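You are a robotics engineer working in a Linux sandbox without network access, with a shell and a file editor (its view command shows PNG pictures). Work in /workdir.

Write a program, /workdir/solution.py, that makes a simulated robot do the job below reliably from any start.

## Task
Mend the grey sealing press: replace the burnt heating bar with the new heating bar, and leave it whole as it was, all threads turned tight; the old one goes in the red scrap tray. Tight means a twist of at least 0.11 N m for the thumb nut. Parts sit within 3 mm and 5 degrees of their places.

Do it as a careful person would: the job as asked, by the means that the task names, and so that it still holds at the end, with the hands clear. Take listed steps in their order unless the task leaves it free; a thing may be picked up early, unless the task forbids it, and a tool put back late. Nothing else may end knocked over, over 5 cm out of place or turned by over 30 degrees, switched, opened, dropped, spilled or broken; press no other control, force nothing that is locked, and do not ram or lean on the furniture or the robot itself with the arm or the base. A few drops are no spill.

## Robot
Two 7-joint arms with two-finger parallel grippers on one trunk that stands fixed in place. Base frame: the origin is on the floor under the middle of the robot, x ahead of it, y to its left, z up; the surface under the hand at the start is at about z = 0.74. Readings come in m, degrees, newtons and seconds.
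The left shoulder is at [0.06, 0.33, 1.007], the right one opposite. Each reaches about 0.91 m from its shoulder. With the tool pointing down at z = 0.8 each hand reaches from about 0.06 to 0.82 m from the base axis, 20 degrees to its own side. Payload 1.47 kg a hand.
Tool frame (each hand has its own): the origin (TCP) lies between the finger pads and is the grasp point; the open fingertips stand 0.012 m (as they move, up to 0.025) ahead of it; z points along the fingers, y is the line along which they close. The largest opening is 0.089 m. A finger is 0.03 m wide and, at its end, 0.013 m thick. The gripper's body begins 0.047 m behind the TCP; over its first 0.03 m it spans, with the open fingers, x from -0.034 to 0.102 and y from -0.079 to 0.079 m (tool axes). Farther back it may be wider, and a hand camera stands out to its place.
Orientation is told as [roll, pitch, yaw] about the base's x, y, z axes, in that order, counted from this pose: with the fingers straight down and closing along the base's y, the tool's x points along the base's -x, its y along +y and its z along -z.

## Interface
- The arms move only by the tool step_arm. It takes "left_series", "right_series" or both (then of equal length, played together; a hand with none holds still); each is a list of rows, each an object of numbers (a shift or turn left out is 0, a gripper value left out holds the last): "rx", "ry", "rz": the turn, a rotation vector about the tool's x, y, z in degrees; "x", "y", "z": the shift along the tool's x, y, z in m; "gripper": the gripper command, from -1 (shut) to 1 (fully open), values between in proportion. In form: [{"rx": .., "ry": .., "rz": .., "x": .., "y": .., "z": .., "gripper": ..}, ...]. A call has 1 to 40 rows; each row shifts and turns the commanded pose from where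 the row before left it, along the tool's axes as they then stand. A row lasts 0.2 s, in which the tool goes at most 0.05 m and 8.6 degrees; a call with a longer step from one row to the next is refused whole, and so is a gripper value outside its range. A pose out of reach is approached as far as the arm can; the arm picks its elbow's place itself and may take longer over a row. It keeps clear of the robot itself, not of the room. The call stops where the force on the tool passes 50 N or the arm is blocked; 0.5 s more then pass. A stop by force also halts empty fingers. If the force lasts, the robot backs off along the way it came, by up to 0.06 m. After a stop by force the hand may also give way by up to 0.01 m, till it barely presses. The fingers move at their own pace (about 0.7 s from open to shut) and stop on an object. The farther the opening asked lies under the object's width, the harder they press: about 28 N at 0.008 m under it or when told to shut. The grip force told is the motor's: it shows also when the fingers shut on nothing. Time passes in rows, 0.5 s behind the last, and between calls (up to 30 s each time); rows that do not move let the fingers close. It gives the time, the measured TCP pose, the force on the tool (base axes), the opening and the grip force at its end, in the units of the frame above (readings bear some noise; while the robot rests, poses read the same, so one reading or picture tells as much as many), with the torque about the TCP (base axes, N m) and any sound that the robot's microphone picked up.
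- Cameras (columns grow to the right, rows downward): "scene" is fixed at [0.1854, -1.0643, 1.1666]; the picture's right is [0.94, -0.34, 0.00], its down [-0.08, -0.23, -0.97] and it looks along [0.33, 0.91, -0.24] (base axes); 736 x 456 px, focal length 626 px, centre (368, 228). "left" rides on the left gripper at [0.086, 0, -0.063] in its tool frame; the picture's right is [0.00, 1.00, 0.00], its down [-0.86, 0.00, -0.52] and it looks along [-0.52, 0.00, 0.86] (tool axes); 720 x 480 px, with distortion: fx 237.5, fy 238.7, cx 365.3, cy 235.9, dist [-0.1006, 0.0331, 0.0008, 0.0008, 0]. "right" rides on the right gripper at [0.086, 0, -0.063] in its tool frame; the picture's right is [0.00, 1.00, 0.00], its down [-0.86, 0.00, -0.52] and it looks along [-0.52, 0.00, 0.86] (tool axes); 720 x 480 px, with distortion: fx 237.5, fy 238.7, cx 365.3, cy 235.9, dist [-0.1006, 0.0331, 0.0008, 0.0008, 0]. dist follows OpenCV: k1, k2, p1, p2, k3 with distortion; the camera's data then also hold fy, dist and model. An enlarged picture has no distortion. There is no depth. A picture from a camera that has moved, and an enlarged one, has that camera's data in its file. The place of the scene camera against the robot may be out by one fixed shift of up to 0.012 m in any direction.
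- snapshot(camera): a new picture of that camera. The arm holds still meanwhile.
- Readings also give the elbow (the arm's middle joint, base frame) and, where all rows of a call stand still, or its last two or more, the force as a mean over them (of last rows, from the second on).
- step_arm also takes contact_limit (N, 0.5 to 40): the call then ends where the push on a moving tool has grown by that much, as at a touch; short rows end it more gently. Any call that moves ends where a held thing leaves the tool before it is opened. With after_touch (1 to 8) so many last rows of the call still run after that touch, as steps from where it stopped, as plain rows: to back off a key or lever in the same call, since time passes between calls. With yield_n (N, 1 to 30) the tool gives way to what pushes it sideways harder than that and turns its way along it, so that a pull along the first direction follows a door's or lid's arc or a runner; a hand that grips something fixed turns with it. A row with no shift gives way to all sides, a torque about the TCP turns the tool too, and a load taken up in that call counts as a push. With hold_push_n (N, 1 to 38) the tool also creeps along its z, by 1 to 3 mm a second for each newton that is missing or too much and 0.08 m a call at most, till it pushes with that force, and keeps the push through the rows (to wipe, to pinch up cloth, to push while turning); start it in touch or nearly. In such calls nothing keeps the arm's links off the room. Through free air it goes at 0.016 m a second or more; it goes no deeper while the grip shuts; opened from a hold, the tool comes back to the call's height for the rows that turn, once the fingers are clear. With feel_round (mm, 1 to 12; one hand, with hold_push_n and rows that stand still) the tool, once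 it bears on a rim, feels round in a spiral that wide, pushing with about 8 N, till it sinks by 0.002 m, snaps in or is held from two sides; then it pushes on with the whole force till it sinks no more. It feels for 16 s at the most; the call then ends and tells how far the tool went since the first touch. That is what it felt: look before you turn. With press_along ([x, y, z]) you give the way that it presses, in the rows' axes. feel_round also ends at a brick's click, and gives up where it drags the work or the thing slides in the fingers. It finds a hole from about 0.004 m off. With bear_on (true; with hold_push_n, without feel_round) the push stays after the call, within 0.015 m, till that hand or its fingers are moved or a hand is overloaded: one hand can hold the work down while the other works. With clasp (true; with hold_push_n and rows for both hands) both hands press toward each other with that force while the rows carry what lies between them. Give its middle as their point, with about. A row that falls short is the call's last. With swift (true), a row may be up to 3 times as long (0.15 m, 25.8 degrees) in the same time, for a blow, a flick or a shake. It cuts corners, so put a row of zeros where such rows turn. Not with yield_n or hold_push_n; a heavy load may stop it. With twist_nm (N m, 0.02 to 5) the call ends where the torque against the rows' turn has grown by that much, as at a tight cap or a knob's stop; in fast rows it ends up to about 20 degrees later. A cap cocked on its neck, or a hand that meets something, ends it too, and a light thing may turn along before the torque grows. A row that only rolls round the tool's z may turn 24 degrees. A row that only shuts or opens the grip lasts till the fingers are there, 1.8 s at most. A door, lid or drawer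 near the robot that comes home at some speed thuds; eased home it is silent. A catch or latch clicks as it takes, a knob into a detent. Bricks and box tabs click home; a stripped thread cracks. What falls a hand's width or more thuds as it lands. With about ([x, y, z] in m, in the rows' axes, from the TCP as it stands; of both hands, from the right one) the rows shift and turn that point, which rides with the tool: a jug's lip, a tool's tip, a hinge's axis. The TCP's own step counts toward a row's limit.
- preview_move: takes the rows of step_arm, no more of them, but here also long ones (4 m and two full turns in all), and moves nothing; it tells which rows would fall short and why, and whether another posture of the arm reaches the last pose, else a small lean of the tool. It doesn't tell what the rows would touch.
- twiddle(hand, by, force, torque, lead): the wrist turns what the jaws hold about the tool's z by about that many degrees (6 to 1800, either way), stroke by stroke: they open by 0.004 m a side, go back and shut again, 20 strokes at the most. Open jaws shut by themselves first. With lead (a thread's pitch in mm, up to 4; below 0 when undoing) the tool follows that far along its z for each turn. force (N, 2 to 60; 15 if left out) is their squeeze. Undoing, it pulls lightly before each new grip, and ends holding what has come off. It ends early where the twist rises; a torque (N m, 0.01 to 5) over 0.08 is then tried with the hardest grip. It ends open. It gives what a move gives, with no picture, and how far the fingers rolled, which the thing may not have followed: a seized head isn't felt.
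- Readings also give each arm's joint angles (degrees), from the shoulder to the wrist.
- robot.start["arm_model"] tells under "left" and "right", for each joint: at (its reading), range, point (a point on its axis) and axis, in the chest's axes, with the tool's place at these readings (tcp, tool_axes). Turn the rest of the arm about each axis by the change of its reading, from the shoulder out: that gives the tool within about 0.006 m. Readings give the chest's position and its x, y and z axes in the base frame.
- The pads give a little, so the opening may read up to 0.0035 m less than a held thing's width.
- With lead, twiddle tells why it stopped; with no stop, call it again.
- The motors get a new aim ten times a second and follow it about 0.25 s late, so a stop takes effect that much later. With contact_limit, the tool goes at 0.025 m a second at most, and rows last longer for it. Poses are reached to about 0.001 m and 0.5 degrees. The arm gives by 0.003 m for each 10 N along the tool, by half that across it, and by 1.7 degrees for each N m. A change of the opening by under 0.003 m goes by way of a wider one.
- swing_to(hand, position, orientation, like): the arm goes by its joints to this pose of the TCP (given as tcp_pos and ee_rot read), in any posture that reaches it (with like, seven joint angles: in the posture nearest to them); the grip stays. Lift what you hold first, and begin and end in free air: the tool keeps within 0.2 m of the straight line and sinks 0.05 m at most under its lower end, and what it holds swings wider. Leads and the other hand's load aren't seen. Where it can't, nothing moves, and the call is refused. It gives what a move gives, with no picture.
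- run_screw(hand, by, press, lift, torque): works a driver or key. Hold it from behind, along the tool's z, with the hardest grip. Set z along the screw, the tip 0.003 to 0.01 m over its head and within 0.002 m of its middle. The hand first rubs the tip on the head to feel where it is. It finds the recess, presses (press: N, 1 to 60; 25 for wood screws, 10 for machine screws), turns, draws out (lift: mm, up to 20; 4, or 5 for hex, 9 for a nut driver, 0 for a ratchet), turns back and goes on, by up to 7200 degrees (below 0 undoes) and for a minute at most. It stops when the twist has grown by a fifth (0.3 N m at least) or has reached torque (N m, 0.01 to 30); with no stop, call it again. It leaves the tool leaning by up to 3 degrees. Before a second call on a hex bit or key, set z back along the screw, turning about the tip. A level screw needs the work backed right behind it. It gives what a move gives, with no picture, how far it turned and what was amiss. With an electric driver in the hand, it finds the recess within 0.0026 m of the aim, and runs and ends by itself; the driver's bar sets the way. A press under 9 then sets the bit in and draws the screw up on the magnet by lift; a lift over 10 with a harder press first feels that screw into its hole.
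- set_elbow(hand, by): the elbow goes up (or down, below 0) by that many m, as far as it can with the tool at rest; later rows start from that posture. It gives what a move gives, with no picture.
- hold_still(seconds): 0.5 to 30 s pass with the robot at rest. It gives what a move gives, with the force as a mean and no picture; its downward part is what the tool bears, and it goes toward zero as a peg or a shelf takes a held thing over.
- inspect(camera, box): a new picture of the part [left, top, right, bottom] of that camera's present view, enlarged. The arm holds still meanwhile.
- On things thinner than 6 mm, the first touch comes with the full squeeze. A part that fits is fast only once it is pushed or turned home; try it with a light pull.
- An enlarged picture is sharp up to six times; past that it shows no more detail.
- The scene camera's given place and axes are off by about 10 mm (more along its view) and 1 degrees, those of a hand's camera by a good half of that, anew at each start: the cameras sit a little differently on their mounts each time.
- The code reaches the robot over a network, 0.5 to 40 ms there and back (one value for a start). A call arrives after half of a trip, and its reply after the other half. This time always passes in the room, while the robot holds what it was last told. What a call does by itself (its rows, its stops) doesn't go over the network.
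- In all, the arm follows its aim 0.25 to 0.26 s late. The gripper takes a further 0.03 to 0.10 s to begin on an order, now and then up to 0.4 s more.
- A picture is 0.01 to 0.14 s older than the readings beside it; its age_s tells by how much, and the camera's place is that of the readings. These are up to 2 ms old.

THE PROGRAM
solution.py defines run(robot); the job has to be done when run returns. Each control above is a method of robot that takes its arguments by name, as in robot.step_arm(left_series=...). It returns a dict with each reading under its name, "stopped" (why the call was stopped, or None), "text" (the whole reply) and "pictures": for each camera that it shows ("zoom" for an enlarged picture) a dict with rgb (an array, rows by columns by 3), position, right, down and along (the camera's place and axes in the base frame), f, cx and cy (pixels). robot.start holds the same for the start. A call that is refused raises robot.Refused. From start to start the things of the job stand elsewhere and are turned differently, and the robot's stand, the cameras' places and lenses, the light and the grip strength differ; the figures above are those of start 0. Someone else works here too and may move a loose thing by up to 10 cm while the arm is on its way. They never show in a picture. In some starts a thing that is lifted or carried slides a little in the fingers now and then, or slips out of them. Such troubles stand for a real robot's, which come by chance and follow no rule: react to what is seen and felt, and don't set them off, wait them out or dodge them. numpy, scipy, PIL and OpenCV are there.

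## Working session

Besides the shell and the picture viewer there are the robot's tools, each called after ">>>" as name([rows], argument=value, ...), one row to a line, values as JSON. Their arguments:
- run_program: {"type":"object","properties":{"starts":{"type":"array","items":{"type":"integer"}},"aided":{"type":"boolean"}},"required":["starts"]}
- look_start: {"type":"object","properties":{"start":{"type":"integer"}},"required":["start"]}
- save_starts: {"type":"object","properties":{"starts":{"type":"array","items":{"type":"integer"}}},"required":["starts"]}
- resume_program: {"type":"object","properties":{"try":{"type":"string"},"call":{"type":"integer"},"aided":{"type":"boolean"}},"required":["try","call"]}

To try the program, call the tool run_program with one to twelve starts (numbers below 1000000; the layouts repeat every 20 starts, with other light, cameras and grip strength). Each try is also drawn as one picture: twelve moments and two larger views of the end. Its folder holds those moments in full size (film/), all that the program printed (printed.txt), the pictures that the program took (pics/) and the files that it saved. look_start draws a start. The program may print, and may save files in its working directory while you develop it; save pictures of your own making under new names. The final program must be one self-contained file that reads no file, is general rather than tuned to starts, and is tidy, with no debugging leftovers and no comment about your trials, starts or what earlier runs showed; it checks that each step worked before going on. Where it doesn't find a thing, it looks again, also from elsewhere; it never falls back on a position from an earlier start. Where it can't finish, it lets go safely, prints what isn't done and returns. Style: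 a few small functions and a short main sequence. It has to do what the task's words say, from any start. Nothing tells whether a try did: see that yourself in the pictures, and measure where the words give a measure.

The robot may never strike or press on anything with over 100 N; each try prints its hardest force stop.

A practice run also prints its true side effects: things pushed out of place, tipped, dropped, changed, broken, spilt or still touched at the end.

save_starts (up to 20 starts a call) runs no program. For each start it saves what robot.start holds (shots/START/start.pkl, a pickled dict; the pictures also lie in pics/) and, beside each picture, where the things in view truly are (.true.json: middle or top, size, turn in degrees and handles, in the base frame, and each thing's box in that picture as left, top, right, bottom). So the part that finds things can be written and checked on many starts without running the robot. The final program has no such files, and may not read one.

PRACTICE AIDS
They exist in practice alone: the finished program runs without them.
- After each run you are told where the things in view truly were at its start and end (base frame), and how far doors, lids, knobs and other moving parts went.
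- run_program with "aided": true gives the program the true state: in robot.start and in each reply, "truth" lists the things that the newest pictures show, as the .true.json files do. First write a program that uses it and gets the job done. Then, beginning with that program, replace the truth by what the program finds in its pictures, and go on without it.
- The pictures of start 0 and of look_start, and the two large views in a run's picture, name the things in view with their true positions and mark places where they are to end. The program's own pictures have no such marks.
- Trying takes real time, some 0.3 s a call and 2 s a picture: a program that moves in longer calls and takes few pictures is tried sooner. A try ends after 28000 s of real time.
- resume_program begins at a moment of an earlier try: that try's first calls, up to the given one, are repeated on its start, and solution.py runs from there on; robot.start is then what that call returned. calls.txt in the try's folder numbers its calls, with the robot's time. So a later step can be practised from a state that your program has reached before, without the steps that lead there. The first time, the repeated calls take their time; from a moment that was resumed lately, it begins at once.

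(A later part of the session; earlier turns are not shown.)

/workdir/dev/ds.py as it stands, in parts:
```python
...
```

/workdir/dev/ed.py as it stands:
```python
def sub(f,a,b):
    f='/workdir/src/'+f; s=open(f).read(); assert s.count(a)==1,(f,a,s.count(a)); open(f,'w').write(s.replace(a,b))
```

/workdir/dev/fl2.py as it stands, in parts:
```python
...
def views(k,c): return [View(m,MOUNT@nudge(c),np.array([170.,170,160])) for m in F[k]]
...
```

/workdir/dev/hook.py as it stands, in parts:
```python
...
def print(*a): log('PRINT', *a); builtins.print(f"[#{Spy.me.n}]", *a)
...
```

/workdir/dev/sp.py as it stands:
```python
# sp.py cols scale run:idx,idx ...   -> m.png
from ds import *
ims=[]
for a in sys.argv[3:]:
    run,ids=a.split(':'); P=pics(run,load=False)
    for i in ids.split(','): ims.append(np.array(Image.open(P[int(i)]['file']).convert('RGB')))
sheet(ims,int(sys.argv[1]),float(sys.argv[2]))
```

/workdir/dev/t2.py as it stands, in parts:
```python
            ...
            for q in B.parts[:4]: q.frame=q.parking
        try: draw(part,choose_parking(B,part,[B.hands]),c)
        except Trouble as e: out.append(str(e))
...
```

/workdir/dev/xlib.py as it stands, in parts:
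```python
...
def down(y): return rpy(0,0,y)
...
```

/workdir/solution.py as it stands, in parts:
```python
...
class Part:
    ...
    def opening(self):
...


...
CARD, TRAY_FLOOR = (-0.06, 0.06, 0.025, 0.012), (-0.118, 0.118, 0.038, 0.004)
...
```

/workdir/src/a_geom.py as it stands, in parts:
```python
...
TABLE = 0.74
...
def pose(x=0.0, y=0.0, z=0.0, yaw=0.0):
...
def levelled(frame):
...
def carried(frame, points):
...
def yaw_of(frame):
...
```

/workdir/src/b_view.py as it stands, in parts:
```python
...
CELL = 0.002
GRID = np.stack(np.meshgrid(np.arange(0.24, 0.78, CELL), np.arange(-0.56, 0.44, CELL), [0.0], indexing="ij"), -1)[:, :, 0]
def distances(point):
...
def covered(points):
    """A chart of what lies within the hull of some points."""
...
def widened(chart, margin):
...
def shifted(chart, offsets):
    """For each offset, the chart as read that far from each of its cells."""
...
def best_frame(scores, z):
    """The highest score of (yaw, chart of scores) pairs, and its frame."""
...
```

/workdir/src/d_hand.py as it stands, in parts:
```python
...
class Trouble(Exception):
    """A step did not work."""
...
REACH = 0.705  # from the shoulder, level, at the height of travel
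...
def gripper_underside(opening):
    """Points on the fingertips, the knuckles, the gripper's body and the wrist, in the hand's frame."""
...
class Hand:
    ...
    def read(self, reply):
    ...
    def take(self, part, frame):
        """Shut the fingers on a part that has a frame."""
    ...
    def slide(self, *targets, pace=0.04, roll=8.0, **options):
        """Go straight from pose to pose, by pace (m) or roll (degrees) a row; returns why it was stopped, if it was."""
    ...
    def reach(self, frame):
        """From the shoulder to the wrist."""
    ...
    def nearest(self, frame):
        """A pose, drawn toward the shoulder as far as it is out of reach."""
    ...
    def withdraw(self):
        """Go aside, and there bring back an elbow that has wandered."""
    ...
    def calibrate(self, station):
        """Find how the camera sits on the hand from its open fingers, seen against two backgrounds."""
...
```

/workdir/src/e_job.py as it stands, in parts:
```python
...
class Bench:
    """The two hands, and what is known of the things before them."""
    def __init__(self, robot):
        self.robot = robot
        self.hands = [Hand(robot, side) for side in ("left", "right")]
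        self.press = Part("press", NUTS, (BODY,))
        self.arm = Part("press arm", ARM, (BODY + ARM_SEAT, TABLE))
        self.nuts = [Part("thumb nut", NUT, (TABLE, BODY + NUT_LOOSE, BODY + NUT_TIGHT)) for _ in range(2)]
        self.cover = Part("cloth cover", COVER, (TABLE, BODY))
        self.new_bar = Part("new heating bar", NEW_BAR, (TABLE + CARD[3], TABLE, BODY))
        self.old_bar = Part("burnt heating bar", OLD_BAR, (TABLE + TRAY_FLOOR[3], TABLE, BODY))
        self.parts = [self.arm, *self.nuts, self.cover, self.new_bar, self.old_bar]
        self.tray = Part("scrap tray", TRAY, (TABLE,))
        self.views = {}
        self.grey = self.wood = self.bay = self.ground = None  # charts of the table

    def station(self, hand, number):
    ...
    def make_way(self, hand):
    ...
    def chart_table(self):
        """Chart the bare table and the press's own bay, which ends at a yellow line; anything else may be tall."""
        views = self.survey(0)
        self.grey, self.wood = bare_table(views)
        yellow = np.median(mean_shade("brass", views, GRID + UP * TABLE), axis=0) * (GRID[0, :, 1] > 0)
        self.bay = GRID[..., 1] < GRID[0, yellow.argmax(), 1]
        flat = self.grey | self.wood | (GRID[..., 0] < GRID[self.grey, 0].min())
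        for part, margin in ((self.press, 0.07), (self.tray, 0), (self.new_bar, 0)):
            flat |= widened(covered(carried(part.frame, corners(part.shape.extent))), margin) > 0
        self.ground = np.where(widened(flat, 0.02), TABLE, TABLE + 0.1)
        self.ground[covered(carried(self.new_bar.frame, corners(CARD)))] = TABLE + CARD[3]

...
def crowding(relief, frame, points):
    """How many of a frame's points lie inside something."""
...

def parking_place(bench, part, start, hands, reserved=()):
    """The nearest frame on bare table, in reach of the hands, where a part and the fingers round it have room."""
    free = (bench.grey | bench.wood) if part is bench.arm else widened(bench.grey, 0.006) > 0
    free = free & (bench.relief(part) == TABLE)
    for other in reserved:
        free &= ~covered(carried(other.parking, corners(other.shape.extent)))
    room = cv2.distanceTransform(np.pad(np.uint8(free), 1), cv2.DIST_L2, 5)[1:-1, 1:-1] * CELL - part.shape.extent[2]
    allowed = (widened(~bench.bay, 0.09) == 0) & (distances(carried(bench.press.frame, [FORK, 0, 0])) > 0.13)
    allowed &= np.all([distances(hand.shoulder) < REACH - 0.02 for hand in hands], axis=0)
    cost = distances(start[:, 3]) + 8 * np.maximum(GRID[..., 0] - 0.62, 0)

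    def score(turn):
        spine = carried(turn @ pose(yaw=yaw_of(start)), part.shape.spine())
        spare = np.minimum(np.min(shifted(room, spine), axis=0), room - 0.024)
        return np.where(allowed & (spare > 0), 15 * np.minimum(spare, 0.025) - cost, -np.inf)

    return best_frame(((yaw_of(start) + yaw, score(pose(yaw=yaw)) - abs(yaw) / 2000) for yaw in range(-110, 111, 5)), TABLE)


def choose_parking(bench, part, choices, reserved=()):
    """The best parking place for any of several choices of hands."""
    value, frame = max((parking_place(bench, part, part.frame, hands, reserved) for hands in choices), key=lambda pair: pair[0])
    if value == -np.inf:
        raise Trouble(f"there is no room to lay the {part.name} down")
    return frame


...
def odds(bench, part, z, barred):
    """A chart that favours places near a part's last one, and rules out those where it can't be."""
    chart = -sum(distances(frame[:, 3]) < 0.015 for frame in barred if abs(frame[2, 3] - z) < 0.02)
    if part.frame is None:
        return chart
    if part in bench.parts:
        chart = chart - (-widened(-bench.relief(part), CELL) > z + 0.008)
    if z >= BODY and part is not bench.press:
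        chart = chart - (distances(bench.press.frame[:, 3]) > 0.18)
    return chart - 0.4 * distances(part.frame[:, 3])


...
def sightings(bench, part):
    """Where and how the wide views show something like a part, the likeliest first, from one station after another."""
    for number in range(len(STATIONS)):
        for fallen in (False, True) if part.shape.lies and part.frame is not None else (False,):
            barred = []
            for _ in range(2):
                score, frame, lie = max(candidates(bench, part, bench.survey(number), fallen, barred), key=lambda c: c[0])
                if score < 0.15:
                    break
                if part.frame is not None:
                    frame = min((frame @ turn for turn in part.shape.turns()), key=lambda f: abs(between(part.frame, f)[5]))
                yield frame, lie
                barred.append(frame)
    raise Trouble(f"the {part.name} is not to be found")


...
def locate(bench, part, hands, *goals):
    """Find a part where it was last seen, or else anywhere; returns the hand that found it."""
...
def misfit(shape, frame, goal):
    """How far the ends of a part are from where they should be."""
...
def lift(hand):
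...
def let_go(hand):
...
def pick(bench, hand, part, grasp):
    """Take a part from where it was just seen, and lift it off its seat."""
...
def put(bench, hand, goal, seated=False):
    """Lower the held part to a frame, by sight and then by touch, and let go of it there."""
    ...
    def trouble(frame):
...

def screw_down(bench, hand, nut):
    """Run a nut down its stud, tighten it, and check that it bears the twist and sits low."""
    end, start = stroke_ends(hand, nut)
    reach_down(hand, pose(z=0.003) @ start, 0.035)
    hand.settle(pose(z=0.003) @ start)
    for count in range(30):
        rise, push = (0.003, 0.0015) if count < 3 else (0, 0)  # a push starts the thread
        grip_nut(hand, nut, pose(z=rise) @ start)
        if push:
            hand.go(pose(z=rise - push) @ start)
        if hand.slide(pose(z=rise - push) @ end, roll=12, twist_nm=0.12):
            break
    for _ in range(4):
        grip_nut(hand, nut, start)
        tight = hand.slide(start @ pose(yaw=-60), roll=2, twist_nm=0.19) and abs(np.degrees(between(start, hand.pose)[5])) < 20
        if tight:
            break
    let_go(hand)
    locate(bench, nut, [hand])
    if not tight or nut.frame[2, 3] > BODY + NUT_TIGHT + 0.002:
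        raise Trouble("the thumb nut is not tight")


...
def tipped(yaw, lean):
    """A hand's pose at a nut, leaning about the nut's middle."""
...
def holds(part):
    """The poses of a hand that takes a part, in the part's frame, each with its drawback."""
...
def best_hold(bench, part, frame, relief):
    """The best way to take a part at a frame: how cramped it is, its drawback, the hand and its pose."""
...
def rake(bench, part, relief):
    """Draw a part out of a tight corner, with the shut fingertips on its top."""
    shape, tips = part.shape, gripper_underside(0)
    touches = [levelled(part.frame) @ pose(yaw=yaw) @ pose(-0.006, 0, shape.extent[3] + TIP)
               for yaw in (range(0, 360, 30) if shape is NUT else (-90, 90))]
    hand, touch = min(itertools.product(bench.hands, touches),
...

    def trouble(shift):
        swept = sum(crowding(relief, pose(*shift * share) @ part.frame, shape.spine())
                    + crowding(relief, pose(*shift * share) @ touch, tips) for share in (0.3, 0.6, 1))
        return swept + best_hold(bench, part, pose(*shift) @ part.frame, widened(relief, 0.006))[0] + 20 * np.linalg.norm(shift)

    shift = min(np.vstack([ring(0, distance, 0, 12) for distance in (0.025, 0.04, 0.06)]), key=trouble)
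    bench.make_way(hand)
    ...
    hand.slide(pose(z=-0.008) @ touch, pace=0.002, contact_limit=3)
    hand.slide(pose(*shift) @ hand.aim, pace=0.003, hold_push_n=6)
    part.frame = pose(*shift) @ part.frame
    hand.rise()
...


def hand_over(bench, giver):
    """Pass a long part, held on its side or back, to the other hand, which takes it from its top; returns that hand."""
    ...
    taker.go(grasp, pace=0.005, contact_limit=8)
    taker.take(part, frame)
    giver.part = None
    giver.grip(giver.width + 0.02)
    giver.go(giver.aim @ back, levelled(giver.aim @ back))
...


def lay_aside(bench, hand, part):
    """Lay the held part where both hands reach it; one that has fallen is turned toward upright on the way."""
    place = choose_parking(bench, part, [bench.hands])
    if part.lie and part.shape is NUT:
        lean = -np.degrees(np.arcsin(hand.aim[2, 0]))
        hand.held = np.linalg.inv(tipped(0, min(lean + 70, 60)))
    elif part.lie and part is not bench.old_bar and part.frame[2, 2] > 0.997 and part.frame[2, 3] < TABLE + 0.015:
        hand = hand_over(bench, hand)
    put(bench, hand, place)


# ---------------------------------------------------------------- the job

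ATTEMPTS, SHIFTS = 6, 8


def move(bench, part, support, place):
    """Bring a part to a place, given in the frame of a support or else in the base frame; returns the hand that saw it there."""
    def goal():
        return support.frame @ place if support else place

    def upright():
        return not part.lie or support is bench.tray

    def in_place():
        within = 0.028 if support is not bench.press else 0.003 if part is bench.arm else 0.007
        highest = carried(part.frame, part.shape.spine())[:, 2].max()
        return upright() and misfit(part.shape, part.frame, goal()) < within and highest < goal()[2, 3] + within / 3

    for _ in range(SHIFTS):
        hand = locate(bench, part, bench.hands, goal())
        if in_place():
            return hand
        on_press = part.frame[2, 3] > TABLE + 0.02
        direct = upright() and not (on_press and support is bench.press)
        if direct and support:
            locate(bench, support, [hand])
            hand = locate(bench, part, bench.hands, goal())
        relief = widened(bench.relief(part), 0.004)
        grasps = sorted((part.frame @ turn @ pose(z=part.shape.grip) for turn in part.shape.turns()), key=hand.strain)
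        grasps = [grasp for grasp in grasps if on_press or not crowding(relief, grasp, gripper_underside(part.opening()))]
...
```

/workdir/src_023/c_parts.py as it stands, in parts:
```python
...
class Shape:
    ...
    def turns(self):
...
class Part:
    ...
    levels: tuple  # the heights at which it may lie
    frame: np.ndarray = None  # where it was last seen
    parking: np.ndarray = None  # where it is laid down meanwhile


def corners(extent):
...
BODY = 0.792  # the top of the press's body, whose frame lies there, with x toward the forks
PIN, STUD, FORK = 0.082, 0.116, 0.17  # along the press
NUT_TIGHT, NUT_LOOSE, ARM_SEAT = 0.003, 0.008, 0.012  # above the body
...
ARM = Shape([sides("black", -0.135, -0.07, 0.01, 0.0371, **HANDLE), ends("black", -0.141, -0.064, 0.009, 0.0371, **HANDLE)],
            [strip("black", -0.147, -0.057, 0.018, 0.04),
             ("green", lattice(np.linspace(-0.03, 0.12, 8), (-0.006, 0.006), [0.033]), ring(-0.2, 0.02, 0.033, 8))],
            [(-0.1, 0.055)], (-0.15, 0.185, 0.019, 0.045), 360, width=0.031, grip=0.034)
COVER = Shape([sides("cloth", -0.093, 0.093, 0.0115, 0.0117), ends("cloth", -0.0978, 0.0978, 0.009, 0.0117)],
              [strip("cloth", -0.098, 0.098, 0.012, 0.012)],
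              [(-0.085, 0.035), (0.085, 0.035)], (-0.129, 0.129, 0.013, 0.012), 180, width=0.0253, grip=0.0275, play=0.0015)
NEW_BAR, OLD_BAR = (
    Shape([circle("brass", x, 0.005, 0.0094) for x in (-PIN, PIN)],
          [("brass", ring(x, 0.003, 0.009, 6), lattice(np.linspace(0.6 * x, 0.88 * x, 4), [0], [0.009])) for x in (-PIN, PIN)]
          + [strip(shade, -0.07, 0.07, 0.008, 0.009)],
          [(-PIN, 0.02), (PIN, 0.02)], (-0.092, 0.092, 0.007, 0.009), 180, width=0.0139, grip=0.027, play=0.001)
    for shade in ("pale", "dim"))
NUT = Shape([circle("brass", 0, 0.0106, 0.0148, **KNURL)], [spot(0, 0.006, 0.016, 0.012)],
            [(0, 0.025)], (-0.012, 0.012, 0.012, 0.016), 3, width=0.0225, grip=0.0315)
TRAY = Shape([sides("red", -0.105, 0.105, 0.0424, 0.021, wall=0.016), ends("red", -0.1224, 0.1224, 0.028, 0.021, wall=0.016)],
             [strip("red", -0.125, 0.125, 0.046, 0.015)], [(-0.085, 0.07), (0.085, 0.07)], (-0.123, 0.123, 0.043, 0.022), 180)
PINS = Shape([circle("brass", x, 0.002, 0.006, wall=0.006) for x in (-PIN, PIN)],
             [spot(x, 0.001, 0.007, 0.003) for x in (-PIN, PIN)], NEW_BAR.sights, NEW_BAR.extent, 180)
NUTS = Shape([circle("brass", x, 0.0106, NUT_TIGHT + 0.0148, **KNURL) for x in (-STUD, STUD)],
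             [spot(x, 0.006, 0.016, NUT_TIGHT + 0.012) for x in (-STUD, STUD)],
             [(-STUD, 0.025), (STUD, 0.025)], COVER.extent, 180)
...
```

View /workdir/m.png

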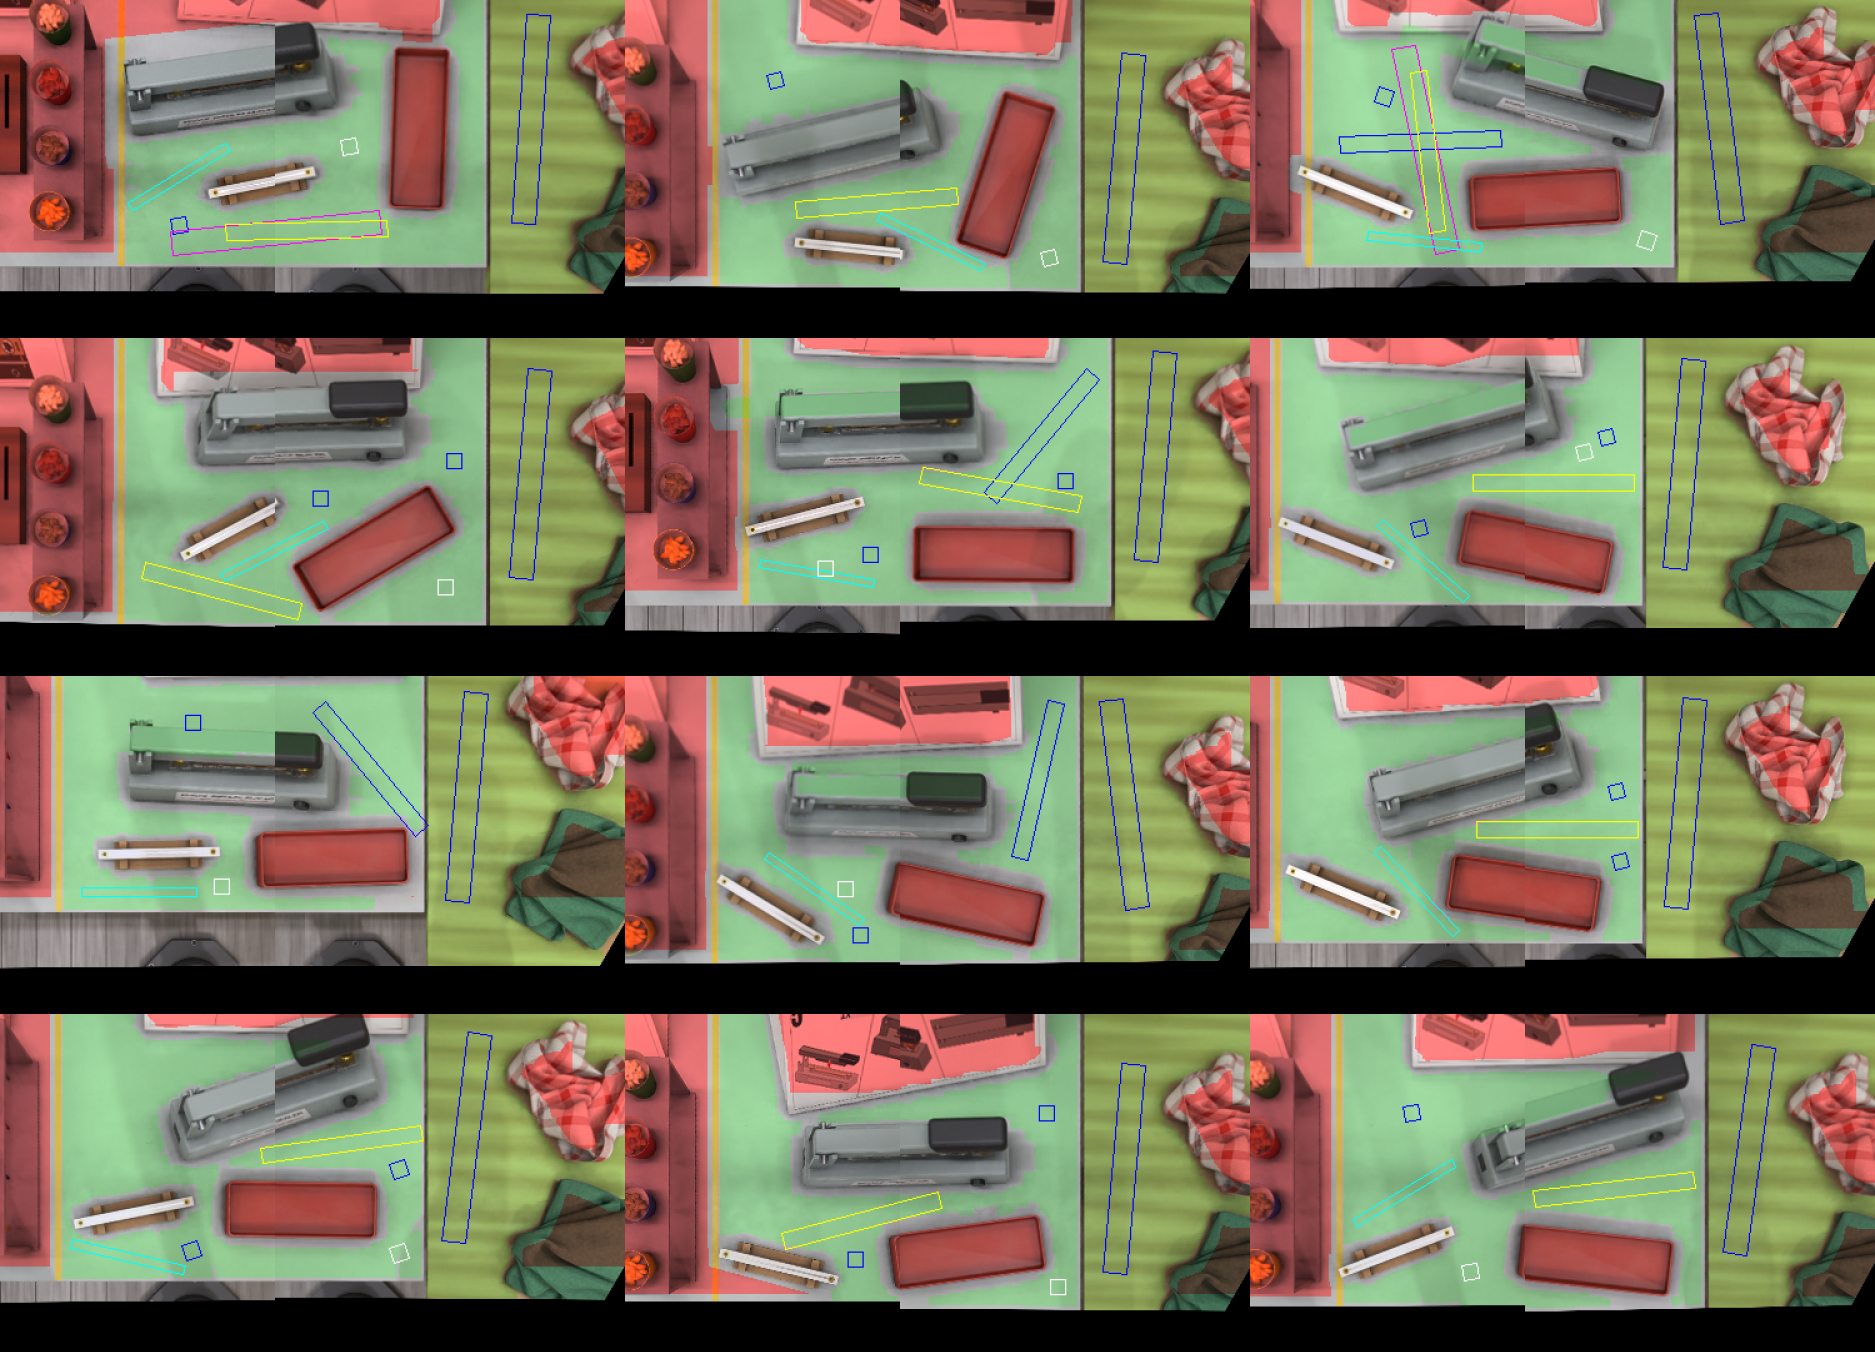

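```bash
cd /workdir/dev; python - <<'E'
from ed import sub
sub('e_job.py','''        flat = self.grey | self.wood | (GRID[..., 0] < GRID[self.grey, 0].min())
        for part, margin in ((self.press, 0.07), (self.tray, 0), (self.new_bar, 0)):
            flat |= widened(covered(carried(part.frame, corners(part.shape.extent))), margin) > 0
        self.ground = np.where(widened(flat, 0.02), TABLE, TABLE + 0.1)
''','''        front, right = GRID[self.grey].min(axis=0)[:2]
        self.grey |= self.bay & (GRID[..., 1] > right) & (GRID[..., 0] > front) & (GRID[..., 0] < self.press.frame[0, 3])
        flat = self.grey | self.wood | (GRID[..., 0] < front)
        for part, margin in ((self.press, 0.07), (self.tray, 0)):
            flat |= widened(covered(carried(part.frame, corners(part.shape.extent))), margin) > 0
        self.ground = np.where(widened(flat, 0.02), TABLE, TABLE + 0.1)
''')
E
python t2.py
```

```text
0 1 z 0.804 | 3 z 0.752 | 2 z 0.740 | reach L 0.631 R 0.682 5.0 1.5
1 8 z 0.804 | 0 z 0.752 | 0 z 0.740 | reach L 0.539 R 0.630 5.5 1.5
2 0 z 0.804 | 1 z 0.752 | 0 z 0.740 | reach L 0.682 R 0.610 5.1 1.5
3 1 z 0.804 | 0 z 0.752 | 0 z 0.740 | reach L 0.682 R 0.622 5.1 1.5
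4 0 z 0.804 | 1 z 0.752 | 2 z 0.740 | reach L 0.641 R 0.653 4.9 1.5
5 5 z 0.804 | 1 z 0.752 | 0 z 0.740 | reach L 0.603 R 0.696 5.0 1.6
6 9 z 0.804 | 0 z 0.752 | 2 z 0.740 | reach L 0.614 R 0.657 | there is no room to lay the press arm down | there is no room to lay the cloth cover down 4.9 1.5
7 3 z 0.804 | 2 z 0.752 | 5 z 0.740 | reach L 0.598 R 0.594 5.3 1.6
8 5 z 0.804 | 1 z 0.752 | 5 z 0.740 | reach L 0.603 R 0.663 5.0 1.5
9 5 z 0.804 | 1 z 0.752 | 2 z 0.740 | reach L 0.667 R 0.651 5.1 1.5
10 4 z 0.804 | 0 z 0.752 | 3 z 0.740 | reach L 0.604 R 0.575 5.6 1.6
11 5 z 0.804 | 0 z 0.752 | 9 z 0.740 | reach L 0.680 R 0.577 5.3 1.6
```

View /workdir/m.png

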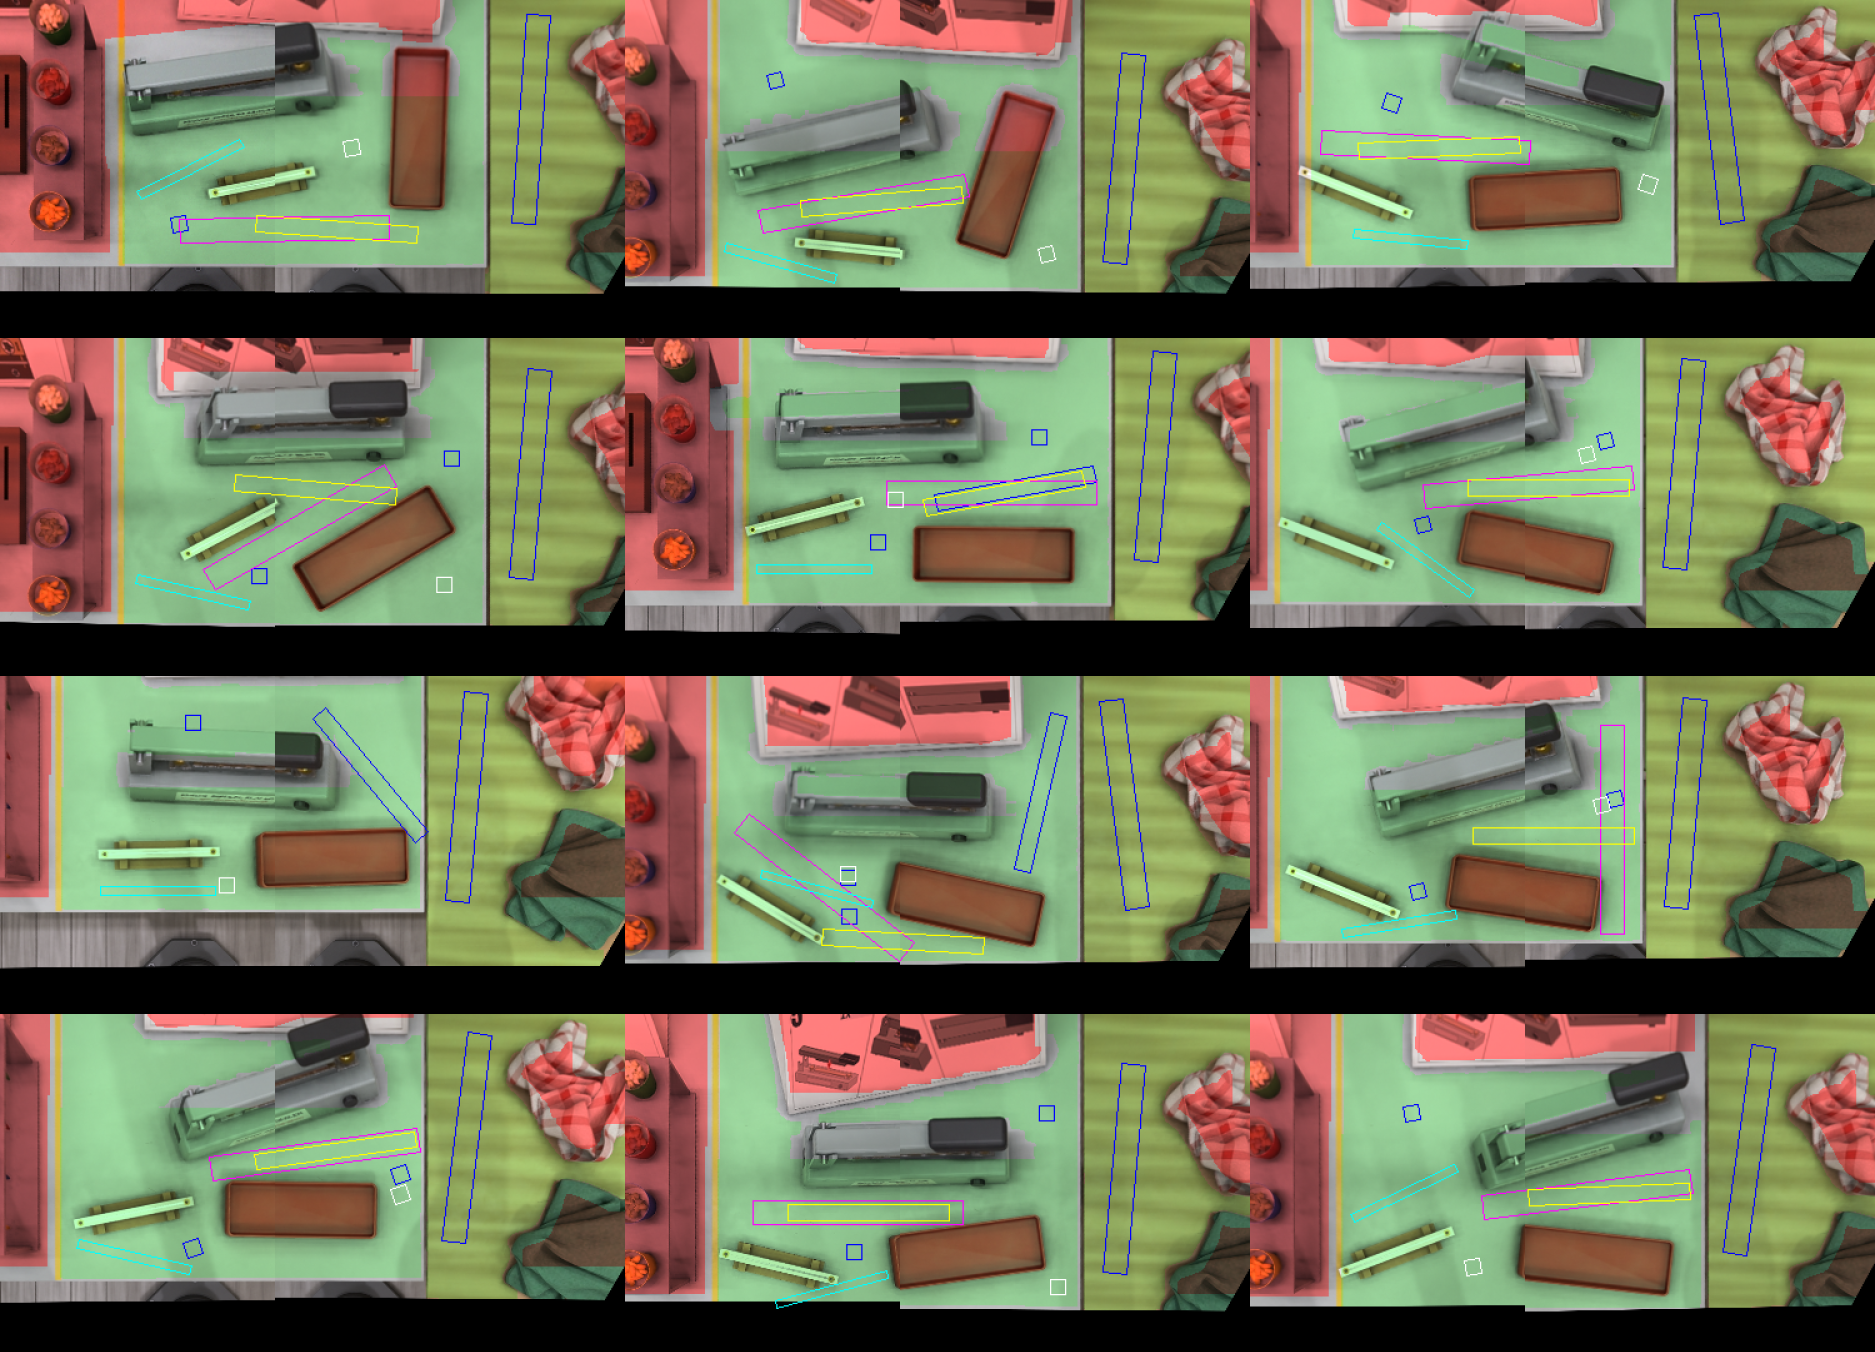

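```bash
cd /workdir/dev; python sp.py 3 0.8 022_start100:21,22,23,27,28,29
```

```text
(no output)
```

View /workdir/m.png

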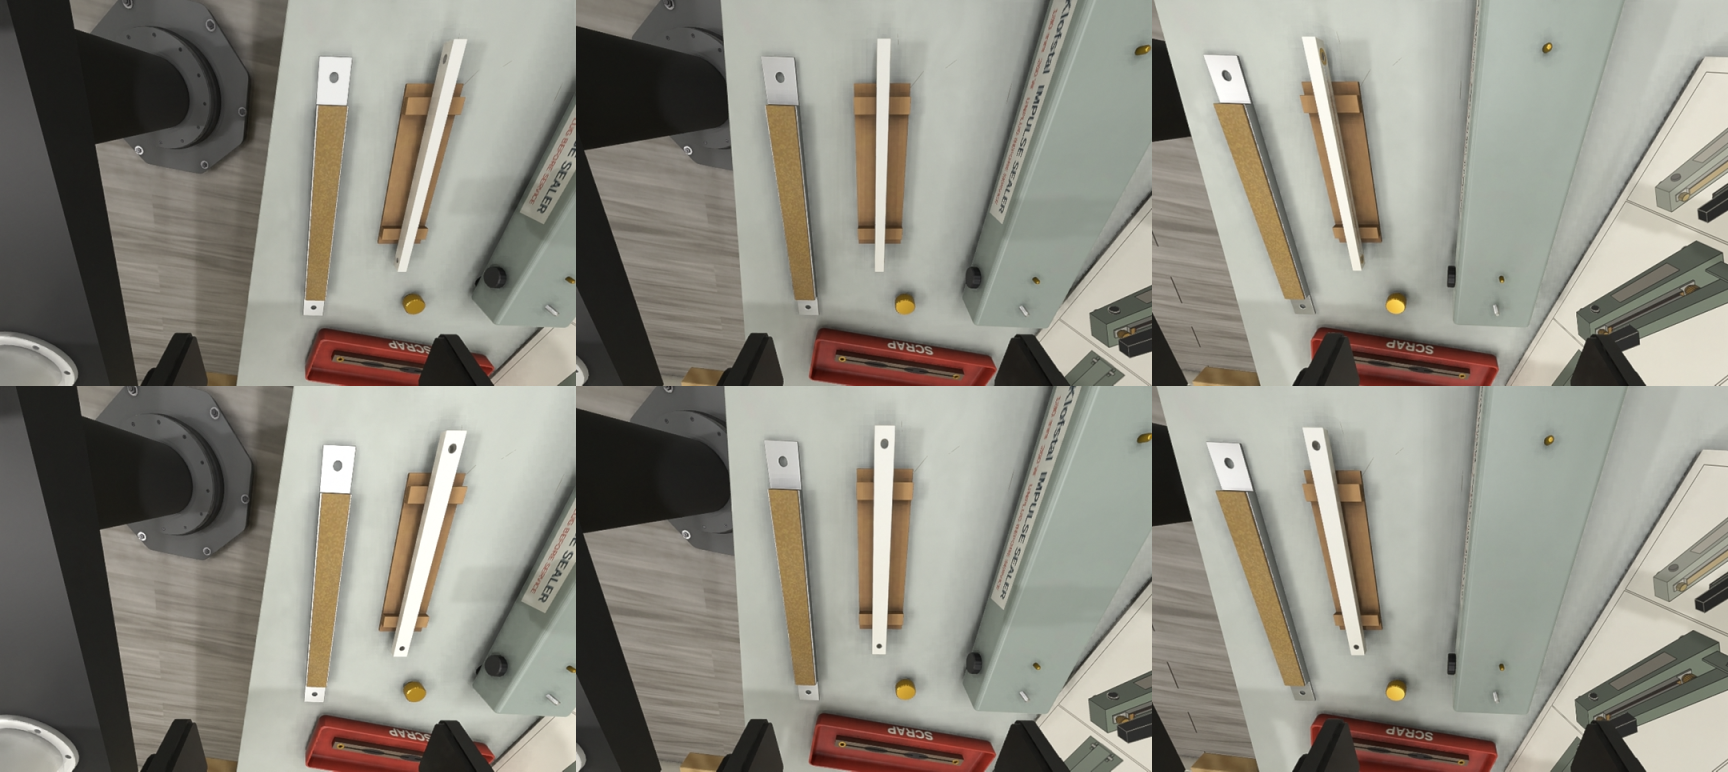

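```bash
cd /workdir/dev; python - <<'E'
from ed import sub
sub('c_parts.py','''    frame: np.ndarray = None  # where it was last seen
    lie: Lie = None  # how it lay then, if not upright
    parking: np.ndarray = None  # where it is laid down meanwhile
''','''    support: "Part" = None  # what it belongs on in the end
    place: np.ndarray = None  # and where, in the frame of that
    frame: np.ndarray = None  # where it was last seen
    lie: Lie = None  # how it lay then, if not upright
    parking: np.ndarray = None  # where it is to lie meanwhile

    def seat(self):
        return self.support.frame @ self.place

    def goal(self):
        return self.seat() if self.parking is None else self.parking
''')
sub('e_job.py','''        self.press = Part("press", NUTS, (BODY,))
        self.arm = Part("press arm", ARM, (BODY + ARM_SEAT, TABLE))
        self.nuts = [Part("thumb nut", NUT, (TABLE, BODY + NUT_LOOSE, BODY + NUT_TIGHT)) for _ in range(2)]
        self.cover = Part("cloth cover", COVER, (TABLE, BODY))
        self.new_bar = Part("new heating bar", NEW_BAR, (TABLE + CARD[3], TABLE, BODY))
        self.old_bar = Part("burnt heating bar", OLD_BAR, (TABLE + TRAY_FLOOR[3], TABLE, BODY))
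        self.parts = [self.arm, *self.nuts, self.cover, self.new_bar, self.old_bar]
        self.tray = Part("scrap tray", TRAY, (TABLE,))
''','''        self.press, self.tray = Part("press", NUTS, (BODY,)), Part("scrap tray", TRAY, (TABLE,))
        self.arm = Part("press arm", ARM, (BODY + ARM_SEAT, TABLE), self.press, pose(z=ARM_SEAT))
        self.nuts = [Part("thumb nut", NUT, (TABLE, BODY + NUT_LOOSE, BODY + NUT_TIGHT), self.press, pose(x, 0, NUT_LOOSE))
                     for x in (-STUD, STUD)]
        self.cover = Part("cloth cover", COVER, (TABLE, BODY), self.press, pose())
        self.new_bar = Part("new heating bar", NEW_BAR, (TABLE + CARD[3], TABLE, BODY), self.press, pose())
        self.old_bar = Part("burnt heating bar", OLD_BAR, (TABLE + TRAY_FLOOR[3], TABLE, BODY), self.tray, pose(z=TRAY_FLOOR[3]))
        self.parts = [self.arm, *self.nuts, self.cover, self.new_bar, self.old_bar]
''')
sub('e_job.py','''(GRID[..., 0] > front) & (GRID''','''(GRID[..., 0] > front + 0.015) & (GRID''')
sub('e_job.py','''def parking_place(bench, part, start, hands, reserved=()):
    """The nearest frame on bare table, in reach of the hands, where a part and the fingers round it have room."""
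    free = (bench.grey | bench.wood) if part is bench.arm else widened(bench.grey, 0.006) > 0
    free = free & (bench.relief(part) == TABLE)
    for other in reserved:
        free &= ~covered(carried(other.parking, corners(other.shape.extent)))
    room = cv2.distanceTransform(np.pad(np.uint8(free), 1), cv2.DIST_L2, 5)[1:-1, 1:-1] * CELL - part.shape.extent[2]
    allowed = (widened(~bench.bay, 0.09) == 0) & (distances(carried(bench.press.frame, [FORK, 0, 0])) > 0.13)
    allowed &= np.all([distances(hand.shoulder) < REACH - 0.02 for hand in hands], axis=0)
    cost = distances(start[:, 3]) + 8 * np.maximum(GRID[..., 0] - 0.62, 0)

    def score(turn):
        spine = carried(turn @ pose(yaw=yaw_of(start)), part.shape.spine())
        spare = np.minimum(np.min(shifted(room, spine), axis=0), room - 0.024)
        return np.where(allowed & (spare > 0), 15 * np.minimum(spare, 0.025) - cost, -np.inf)

    return best_frame(((yaw_of(start) + yaw, score(pose(yaw=yaw)) - abs(yaw) / 2000) for yaw in range(-110, 111, 5)), TABLE)


def choose_parking(bench, part, choices, reserved=()):
    """The best parking place for any of several choices of hands."""
    value, frame = max((parking_place(bench, part, part.frame, hands, reserved) for hands in choices), key=lambda pair: pair[0])
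    if value == -np.inf:
        raise Trouble(f"there is no room to lay the {part.name} down")
    return frame
''','''def choose_parking(bench, part, start, hands, reserved=()):
    """A frame near a start where a part and the fingers have room, for one of some hands and for one that reaches its goal."""
    free = (bench.grey | bench.wood) if part is bench.arm else widened(bench.grey, 0.006) > 0
    free = free & (bench.relief(part) == TABLE)
    for other in reserved:
        free &= ~covered(carried(other.parking, corners(other.shape.extent)))
    room = cv2.distanceTransform(np.pad(np.uint8(free), 1), cv2.DIST_L2, 5)[1:-1, 1:-1] * CELL - part.shape.extent[2]
    allowed = (widened(~bench.bay, 0.09) == 0) & (distances(carried(bench.press.frame, [FORK, 0, 0])) > 0.13)
    for group in (hands, in_reach(bench.hands, part.goal())):
        allowed &= np.any([distances(hand.shoulder) < REACH - 0.02 for hand in group], axis=0)
    cost = distances(start[:, 3]) + 8 * np.maximum(GRID[..., 0] - 0.62, 0)

    def score(yaw):
        spine = carried(pose(yaw=yaw_of(start) + yaw), part.shape.spine())
        spare = np.minimum(np.min(shifted(room, spine), axis=0), room - 0.024)
        return np.where(allowed & (spare > 0), 15 * np.minimum(spare, 0.025) - cost - abs(yaw) / 2000, -np.inf)

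    value, frame = best_frame(((yaw_of(start) + yaw, score(yaw)) for yaw in range(-110, 111, 5)), TABLE)
    if value == -np.inf:
        raise Trouble(f"there is no room to lay the {part.name} down")
    return frame


def in_reach(hands, frame):
    """The hands that reach a frame with ease, or else the nearest."""
    return [hand for hand in hands if hand.reach(frame) < REACH] or [min(hands, key=lambda hand: hand.reach(frame))]
''')
sub('e_job.py','''(False, True) if part.shape.lies and part.frame is not None else (False,)''','''(False, True) if part.support and part.frame is not None else (False,)''')
sub('e_job.py','''    if part in bench.parts:
        chart = chart - (''','''    if part.support:
        chart = chart - (''')
sub('e_job.py','''def screw_down(bench, hand, nut):
    """Run a nut down its stud, tighten it, and check that it bears the twist and sits low."""
    end, start''','''def screw_down(bench, hand, nut):
    """Run a nut down its stud, tighten it, and check that it bears the twist and sits low."""
    end, start''')
sub('e_job.py','''    taker.take(part, frame)
    giver.part = None
''','''    taker.take(part, frame)
    giver.part = part.lie = None
''')
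s=open('../src/e_job.py').read()
a=s.index('def lay_aside')
s=s[:a]+'''def lay_aside(bench, hand, part):
    """Lay the held part on free table; one that has fallen is turned toward upright on the way."""
    if part.lie and part.shape is NUT:
        lean = -np.degrees(np.arcsin(hand.aim[2, 0]))
        hand.held = np.linalg.inv(tipped(0, min(lean + 70, 60)))
    elif part.lie and part is not bench.old_bar and part.frame[2, 2] > 0.997 and part.frame[2, 3] < TABLE + 0.015:
        hand = hand_over(bench, hand)
    put(bench, hand, choose_parking(bench, part, levelled(hand.aim @ hand.held), [hand]))


# ---------------------------------------------------------------- the job

ATTEMPTS, SHIFTS = 6, 8


def move(bench, part):
    """Bring a part to its goal, from wherever and however it lies; returns the hand that saw it there."""
    support = part.support if part.parking is None else None
    seated = support is bench.press
    within = 0.028 if not seated else 0.003 if part is bench.arm else 0.007
    for _ in range(SHIFTS):
        hand = locate(bench, part, bench.hands, part.goal())
        upright = not part.lie or support is bench.tray
        highest = carried(part.frame, part.shape.spine())[:, 2].max()
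        if upright and misfit(part.shape, part.frame, part.goal()) < within and highest < part.goal()[2, 3] + within / 3:
            return hand
        if upright and support and not (seated and on_press(part)):
            locate(bench, support, [hand])
            hand = locate(bench, part, bench.hands, part.goal())
        shift(bench, hand, part, seated)
    raise Trouble(f"the {part.name} is not in its place")


def on_press(part):
    return part.frame[2, 3] > TABLE + 0.02


def shift(bench, hand, part, seated):
    """Take a part to its goal where that can be done in one go, or else to where it is easier to take."""
    relief = widened(bench.relief(part), 0.004)
    grasps = sorted((part.frame @ turn @ pose(z=part.shape.grip) for turn in part.shape.turns()), key=hand.strain)
    grasps = [grasp for grasp in grasps if on_press(part) or not crowding(relief, grasp, gripper_underside(part.opening()))]
    direct = (not part.lie or part is bench.old_bar) and not (seated and on_press(part))
    if direct and grasps and max(hand.reach(part.frame), hand.reach(part.goal())) < REACH + 0.03:
        pick(bench, hand, part, grasps[0])
        put(bench, hand, part.goal(), seated)
        return
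    cramped, _, hand, grasp = best_hold(bench, part, part.frame, relief)
    if cramped and not on_press(part):
        rake(bench, part, relief)
    else:
        pick(bench, hand, part, grasp)
        lay_aside(bench, hand, part)


def fasten(bench, nut):
    screw_down(bench, move(bench, nut), nut)


def empty_hands(bench):
    """Take the fingers off the work, and lay aside what a hand still holds."""
    for hand in sorted(bench.hands, key=lambda hand: hand.part is not None):
        if hand.part:
            bench.make_way(hand)
            lift(hand)
            put(bench, hand, choose_parking(bench, hand.part, levelled(hand.aim @ hand.held), [hand]))
        let_go(hand)


def persist(step, bench, *arguments):
    """Do a step, starting it afresh where it goes wrong."""
    for attempt in range(ATTEMPTS):
        try:
            if attempt:
                empty_hands(bench)
            return step(bench, *arguments)
        except (Trouble, bench.robot.Refused) as trouble:
            if attempt == ATTEMPTS - 1:
                raise
            print(f"{trouble}; trying again")


def note_press(bench):
    """Note where the parts are that are still on the press."""
    for nut in bench.nuts:
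        nut.frame = nut.seat() @ pose(z=NUT_TIGHT - NUT_LOOSE)
    bench.cover.frame = bench.old_bar.frame = bench.press.frame


def look_round(bench):
    """Calibrate the cameras, find the press, the new bar and the tray, and plan where to lay parts down."""
    for hand in bench.hands:
        hand.calibrate(bench.station(hand, 0))
    bench.views.clear()
    for part in (bench.arm, bench.new_bar, bench.tray):
        part.frame = None
        part.frame = next(sightings(bench, part))[0]
    bench.press.frame = bench.arm.frame @ pose(z=-ARM_SEAT)
    note_press(bench)
    bench.chart_table()
    parked = [bench.cover, bench.arm, *bench.nuts]
    for number, part in enumerate(parked):
        part.parking = None
        part.parking = choose_parking(bench, part, part.frame, in_reach(bench.hands, part.frame), parked[:number])


def find_press(bench):
    locate(bench, bench.press, bench.hands)
    note_press(bench)


def mend(bench):
    persist(look_round, bench)
    persist(move, bench, bench.arm)
    persist(find_press, bench)
    for part in (*bench.nuts, bench.cover, bench.old_bar):
        persist(move, bench, part)
    for part, landmarks in zip((bench.new_bar, bench.cover, *bench.nuts, bench.arm), (PINS, NEW_BAR, COVER, COVER, NUTS)):
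        part.parking, bench.press.shape = None, landmarks
        persist(fasten if part.shape is NUT else move, bench, part)


def clear_hands(bench):
    empty_hands(bench)
    for hand in bench.hands:
        hand.withdraw()


def run(robot):
    bench = Bench(robot)
    try:
        mend(bench)
        print("The press is mended, and the burnt bar is in the scrap tray.")
    except (Trouble, robot.Refused) as trouble:
        print(f"The press is not mended: {trouble}.")
    try:
        persist(clear_hands, bench)
    except (Trouble, robot.Refused) as trouble:
        print(f"The hands are not clear: {trouble}.")
'''
s=s.replace("""    shift = min(np.vstack([ring""","""    pull = min(np.vstack([ring""").replace("hand.slide(pose(*shift) @ hand.aim","hand.slide(pose(*pull) @ hand.aim").replace("part.frame = pose(*shift) @ part.frame","part.frame = pose(*pull) @ part.frame")
s=s.replace('''    def trouble(shift):
        swept = sum(crowding(relief, pose(*shift * share) @ part.frame, shape.spine())
                    + crowding(relief, pose(*shift * share) @ touch, tips) for share in (0.3, 0.6, 1))
        return swept + best_hold(bench, part, pose(*shift) @ part.frame, widened(relief, 0.006))[0] + 20 * np.linalg.norm(shift)
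''','''    def trouble(pull):
        swept = sum(crowding(relief, pose(*pull * share) @ part.frame, shape.spine())
                    + crowding(relief, pose(*pull * share) @ touch, tips) for share in (0.3, 0.6, 1))
        return swept + best_hold(bench, part, pose(*pull) @ part.frame, wider)[0] + 20 * np.linalg.norm(pull)
''').replace("shape, tips = part.shape, gripper_underside(0)","shape, tips, wider = part.shape, gripper_underside(0), widened(relief, 0.006)")
open('../src/e_job.py','w').write(s)
s=open('t2.py').read().replace("choose_parking(B,part,[B.hands])","choose_parking(B,part,part.frame,[B.hands[0]])"); open('t2.py','w').write(s)
E
python t2.py; cd ..; ./mk.sh; grep -n "def plan_parking" -A28 src_023/e_job.py | head -60
```

```text
0 1 z 0.804 | 3 z 0.752 | 2 z 0.740 | reach L 0.631 R 0.682 4.3 1.6
1 8 z 0.804 | 0 z 0.752 | 0 z 0.740 | reach L 0.539 R 0.630 4.0 1.6
2 0 z 0.804 | 1 z 0.752 | 0 z 0.740 | reach L 0.682 R 0.610 4.0 1.5
3 1 z 0.804 | 0 z 0.752 | 0 z 0.740 | reach L 0.682 R 0.622 4.1 1.6
4 0 z 0.804 | 1 z 0.752 | 2 z 0.740 | reach L 0.641 R 0.653 4.1 1.5
5 5 z 0.804 | 1 z 0.752 | 0 z 0.740 | reach L 0.603 R 0.696 4.3 1.5
6 9 z 0.804 | 0 z 0.752 | 2 z 0.740 | reach L 0.614 R 0.657 | there is no room to lay the press arm down | there is no room to lay the cloth cover down 4.1 1.6
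7 3 z 0.804 | 2 z 0.752 | 5 z 0.740 | reach L 0.598 R 0.594 4.3 1.6
8 5 z 0.804 | 1 z 0.752 | 5 z 0.740 | reach L 0.603 R 0.663 4.1 1.6
9 5 z 0.804 | 1 z 0.752 | 2 z 0.740 | reach L 0.667 R 0.651 4.2 1.6
10 4 z 0.804 | 0 z 0.752 | 3 z 0.740 | reach L 0.604 R 0.575 4.2 1.6
11 5 z 0.804 | 0 z 0.752 | 9 z 0.740 | reach L 0.680 R 0.577 4.1 1.6
1308 solution.py
111:def plan_parking(bench):
112-    """Choose places on bare table for the parts that come off."""
113-    views = bench.survey(0)
114-    grey, wood = bare_table(views)
115-    yellow = np.median(chart_of("brass", views, TABLE), axis=0) * (GRID[0, :, 1] > 0)
116-    bench.bay = GRID[grey, 1].min(), GRID[0, yellow.argmax(), 1]
117-    allowed = (GRID[..., 1] < bench.bay[1] - 0.09) & (distances(carried(bench.press.frame, [FORK, 0, 0])) > 0.13)
118-    taken = [carried(bench.press.frame, corners(BODY_EXTENT)), carried(bench.tray.frame, corners(TRAY.extent)),
119-             carried(bench.new_bar.frame, corners(NEW_BAR.extent) * [1, 3.5, 1])]
120-    for part, start in ((bench.cover, 0), (bench.arm, 0), (bench.nuts[0], -STUD), (bench.nuts[1], STUD)):
121-        free = np.uint8(grey | wood) if part is bench.arm else cv2.dilate(np.uint8(grey), np.ones((7, 7)))
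122-        for outline in taken:
123-            cv2.fillConvexPoly(free, cv2.convexHull(((outline - GRID[0, 0])[:, 1::-1] / CELL).astype(np.int32)), 0)
124-        part.parking = parking_place(bench, part, bench.press.frame @ pose(start), free, allowed)
125-        taken.append(carried(part.parking, corners(part.shape.extent)))
126-
127-
128-def parking_place(bench, part, start, free, allowed):
129-    """The nearest frame where a part and the fingers round it have room."""
130-    room = cv2.distanceTransform(np.pad(free, 1), cv2.DIST_L2, 5)[1:-1, 1:-1] * CELL - part.shape.extent[2]
131-    hands = [hand for hand in bench.hands if hand.reach(start) < REACH]
132-    allowed = allowed & np.any([distances(hand.shoulder) < REACH - 0.02 for hand in hands], axis=0)
133-    cost = distances(start[:, 3]) + 8 * np.maximum(GRID[..., 0] - 0.62, 0)
134-
135-    def score(turn):
136-        spine = carried(turn @ pose(yaw=yaw_of(start)), part.shape.spine())
137-        spare = np.minimum(np.min(shifted(room, spine), axis=0), room - 0.024)
138-        return np.where(allowed & (spare > 0), 15 * np.minimum(spare, 0.025) - cost, -np.inf)
139-
```

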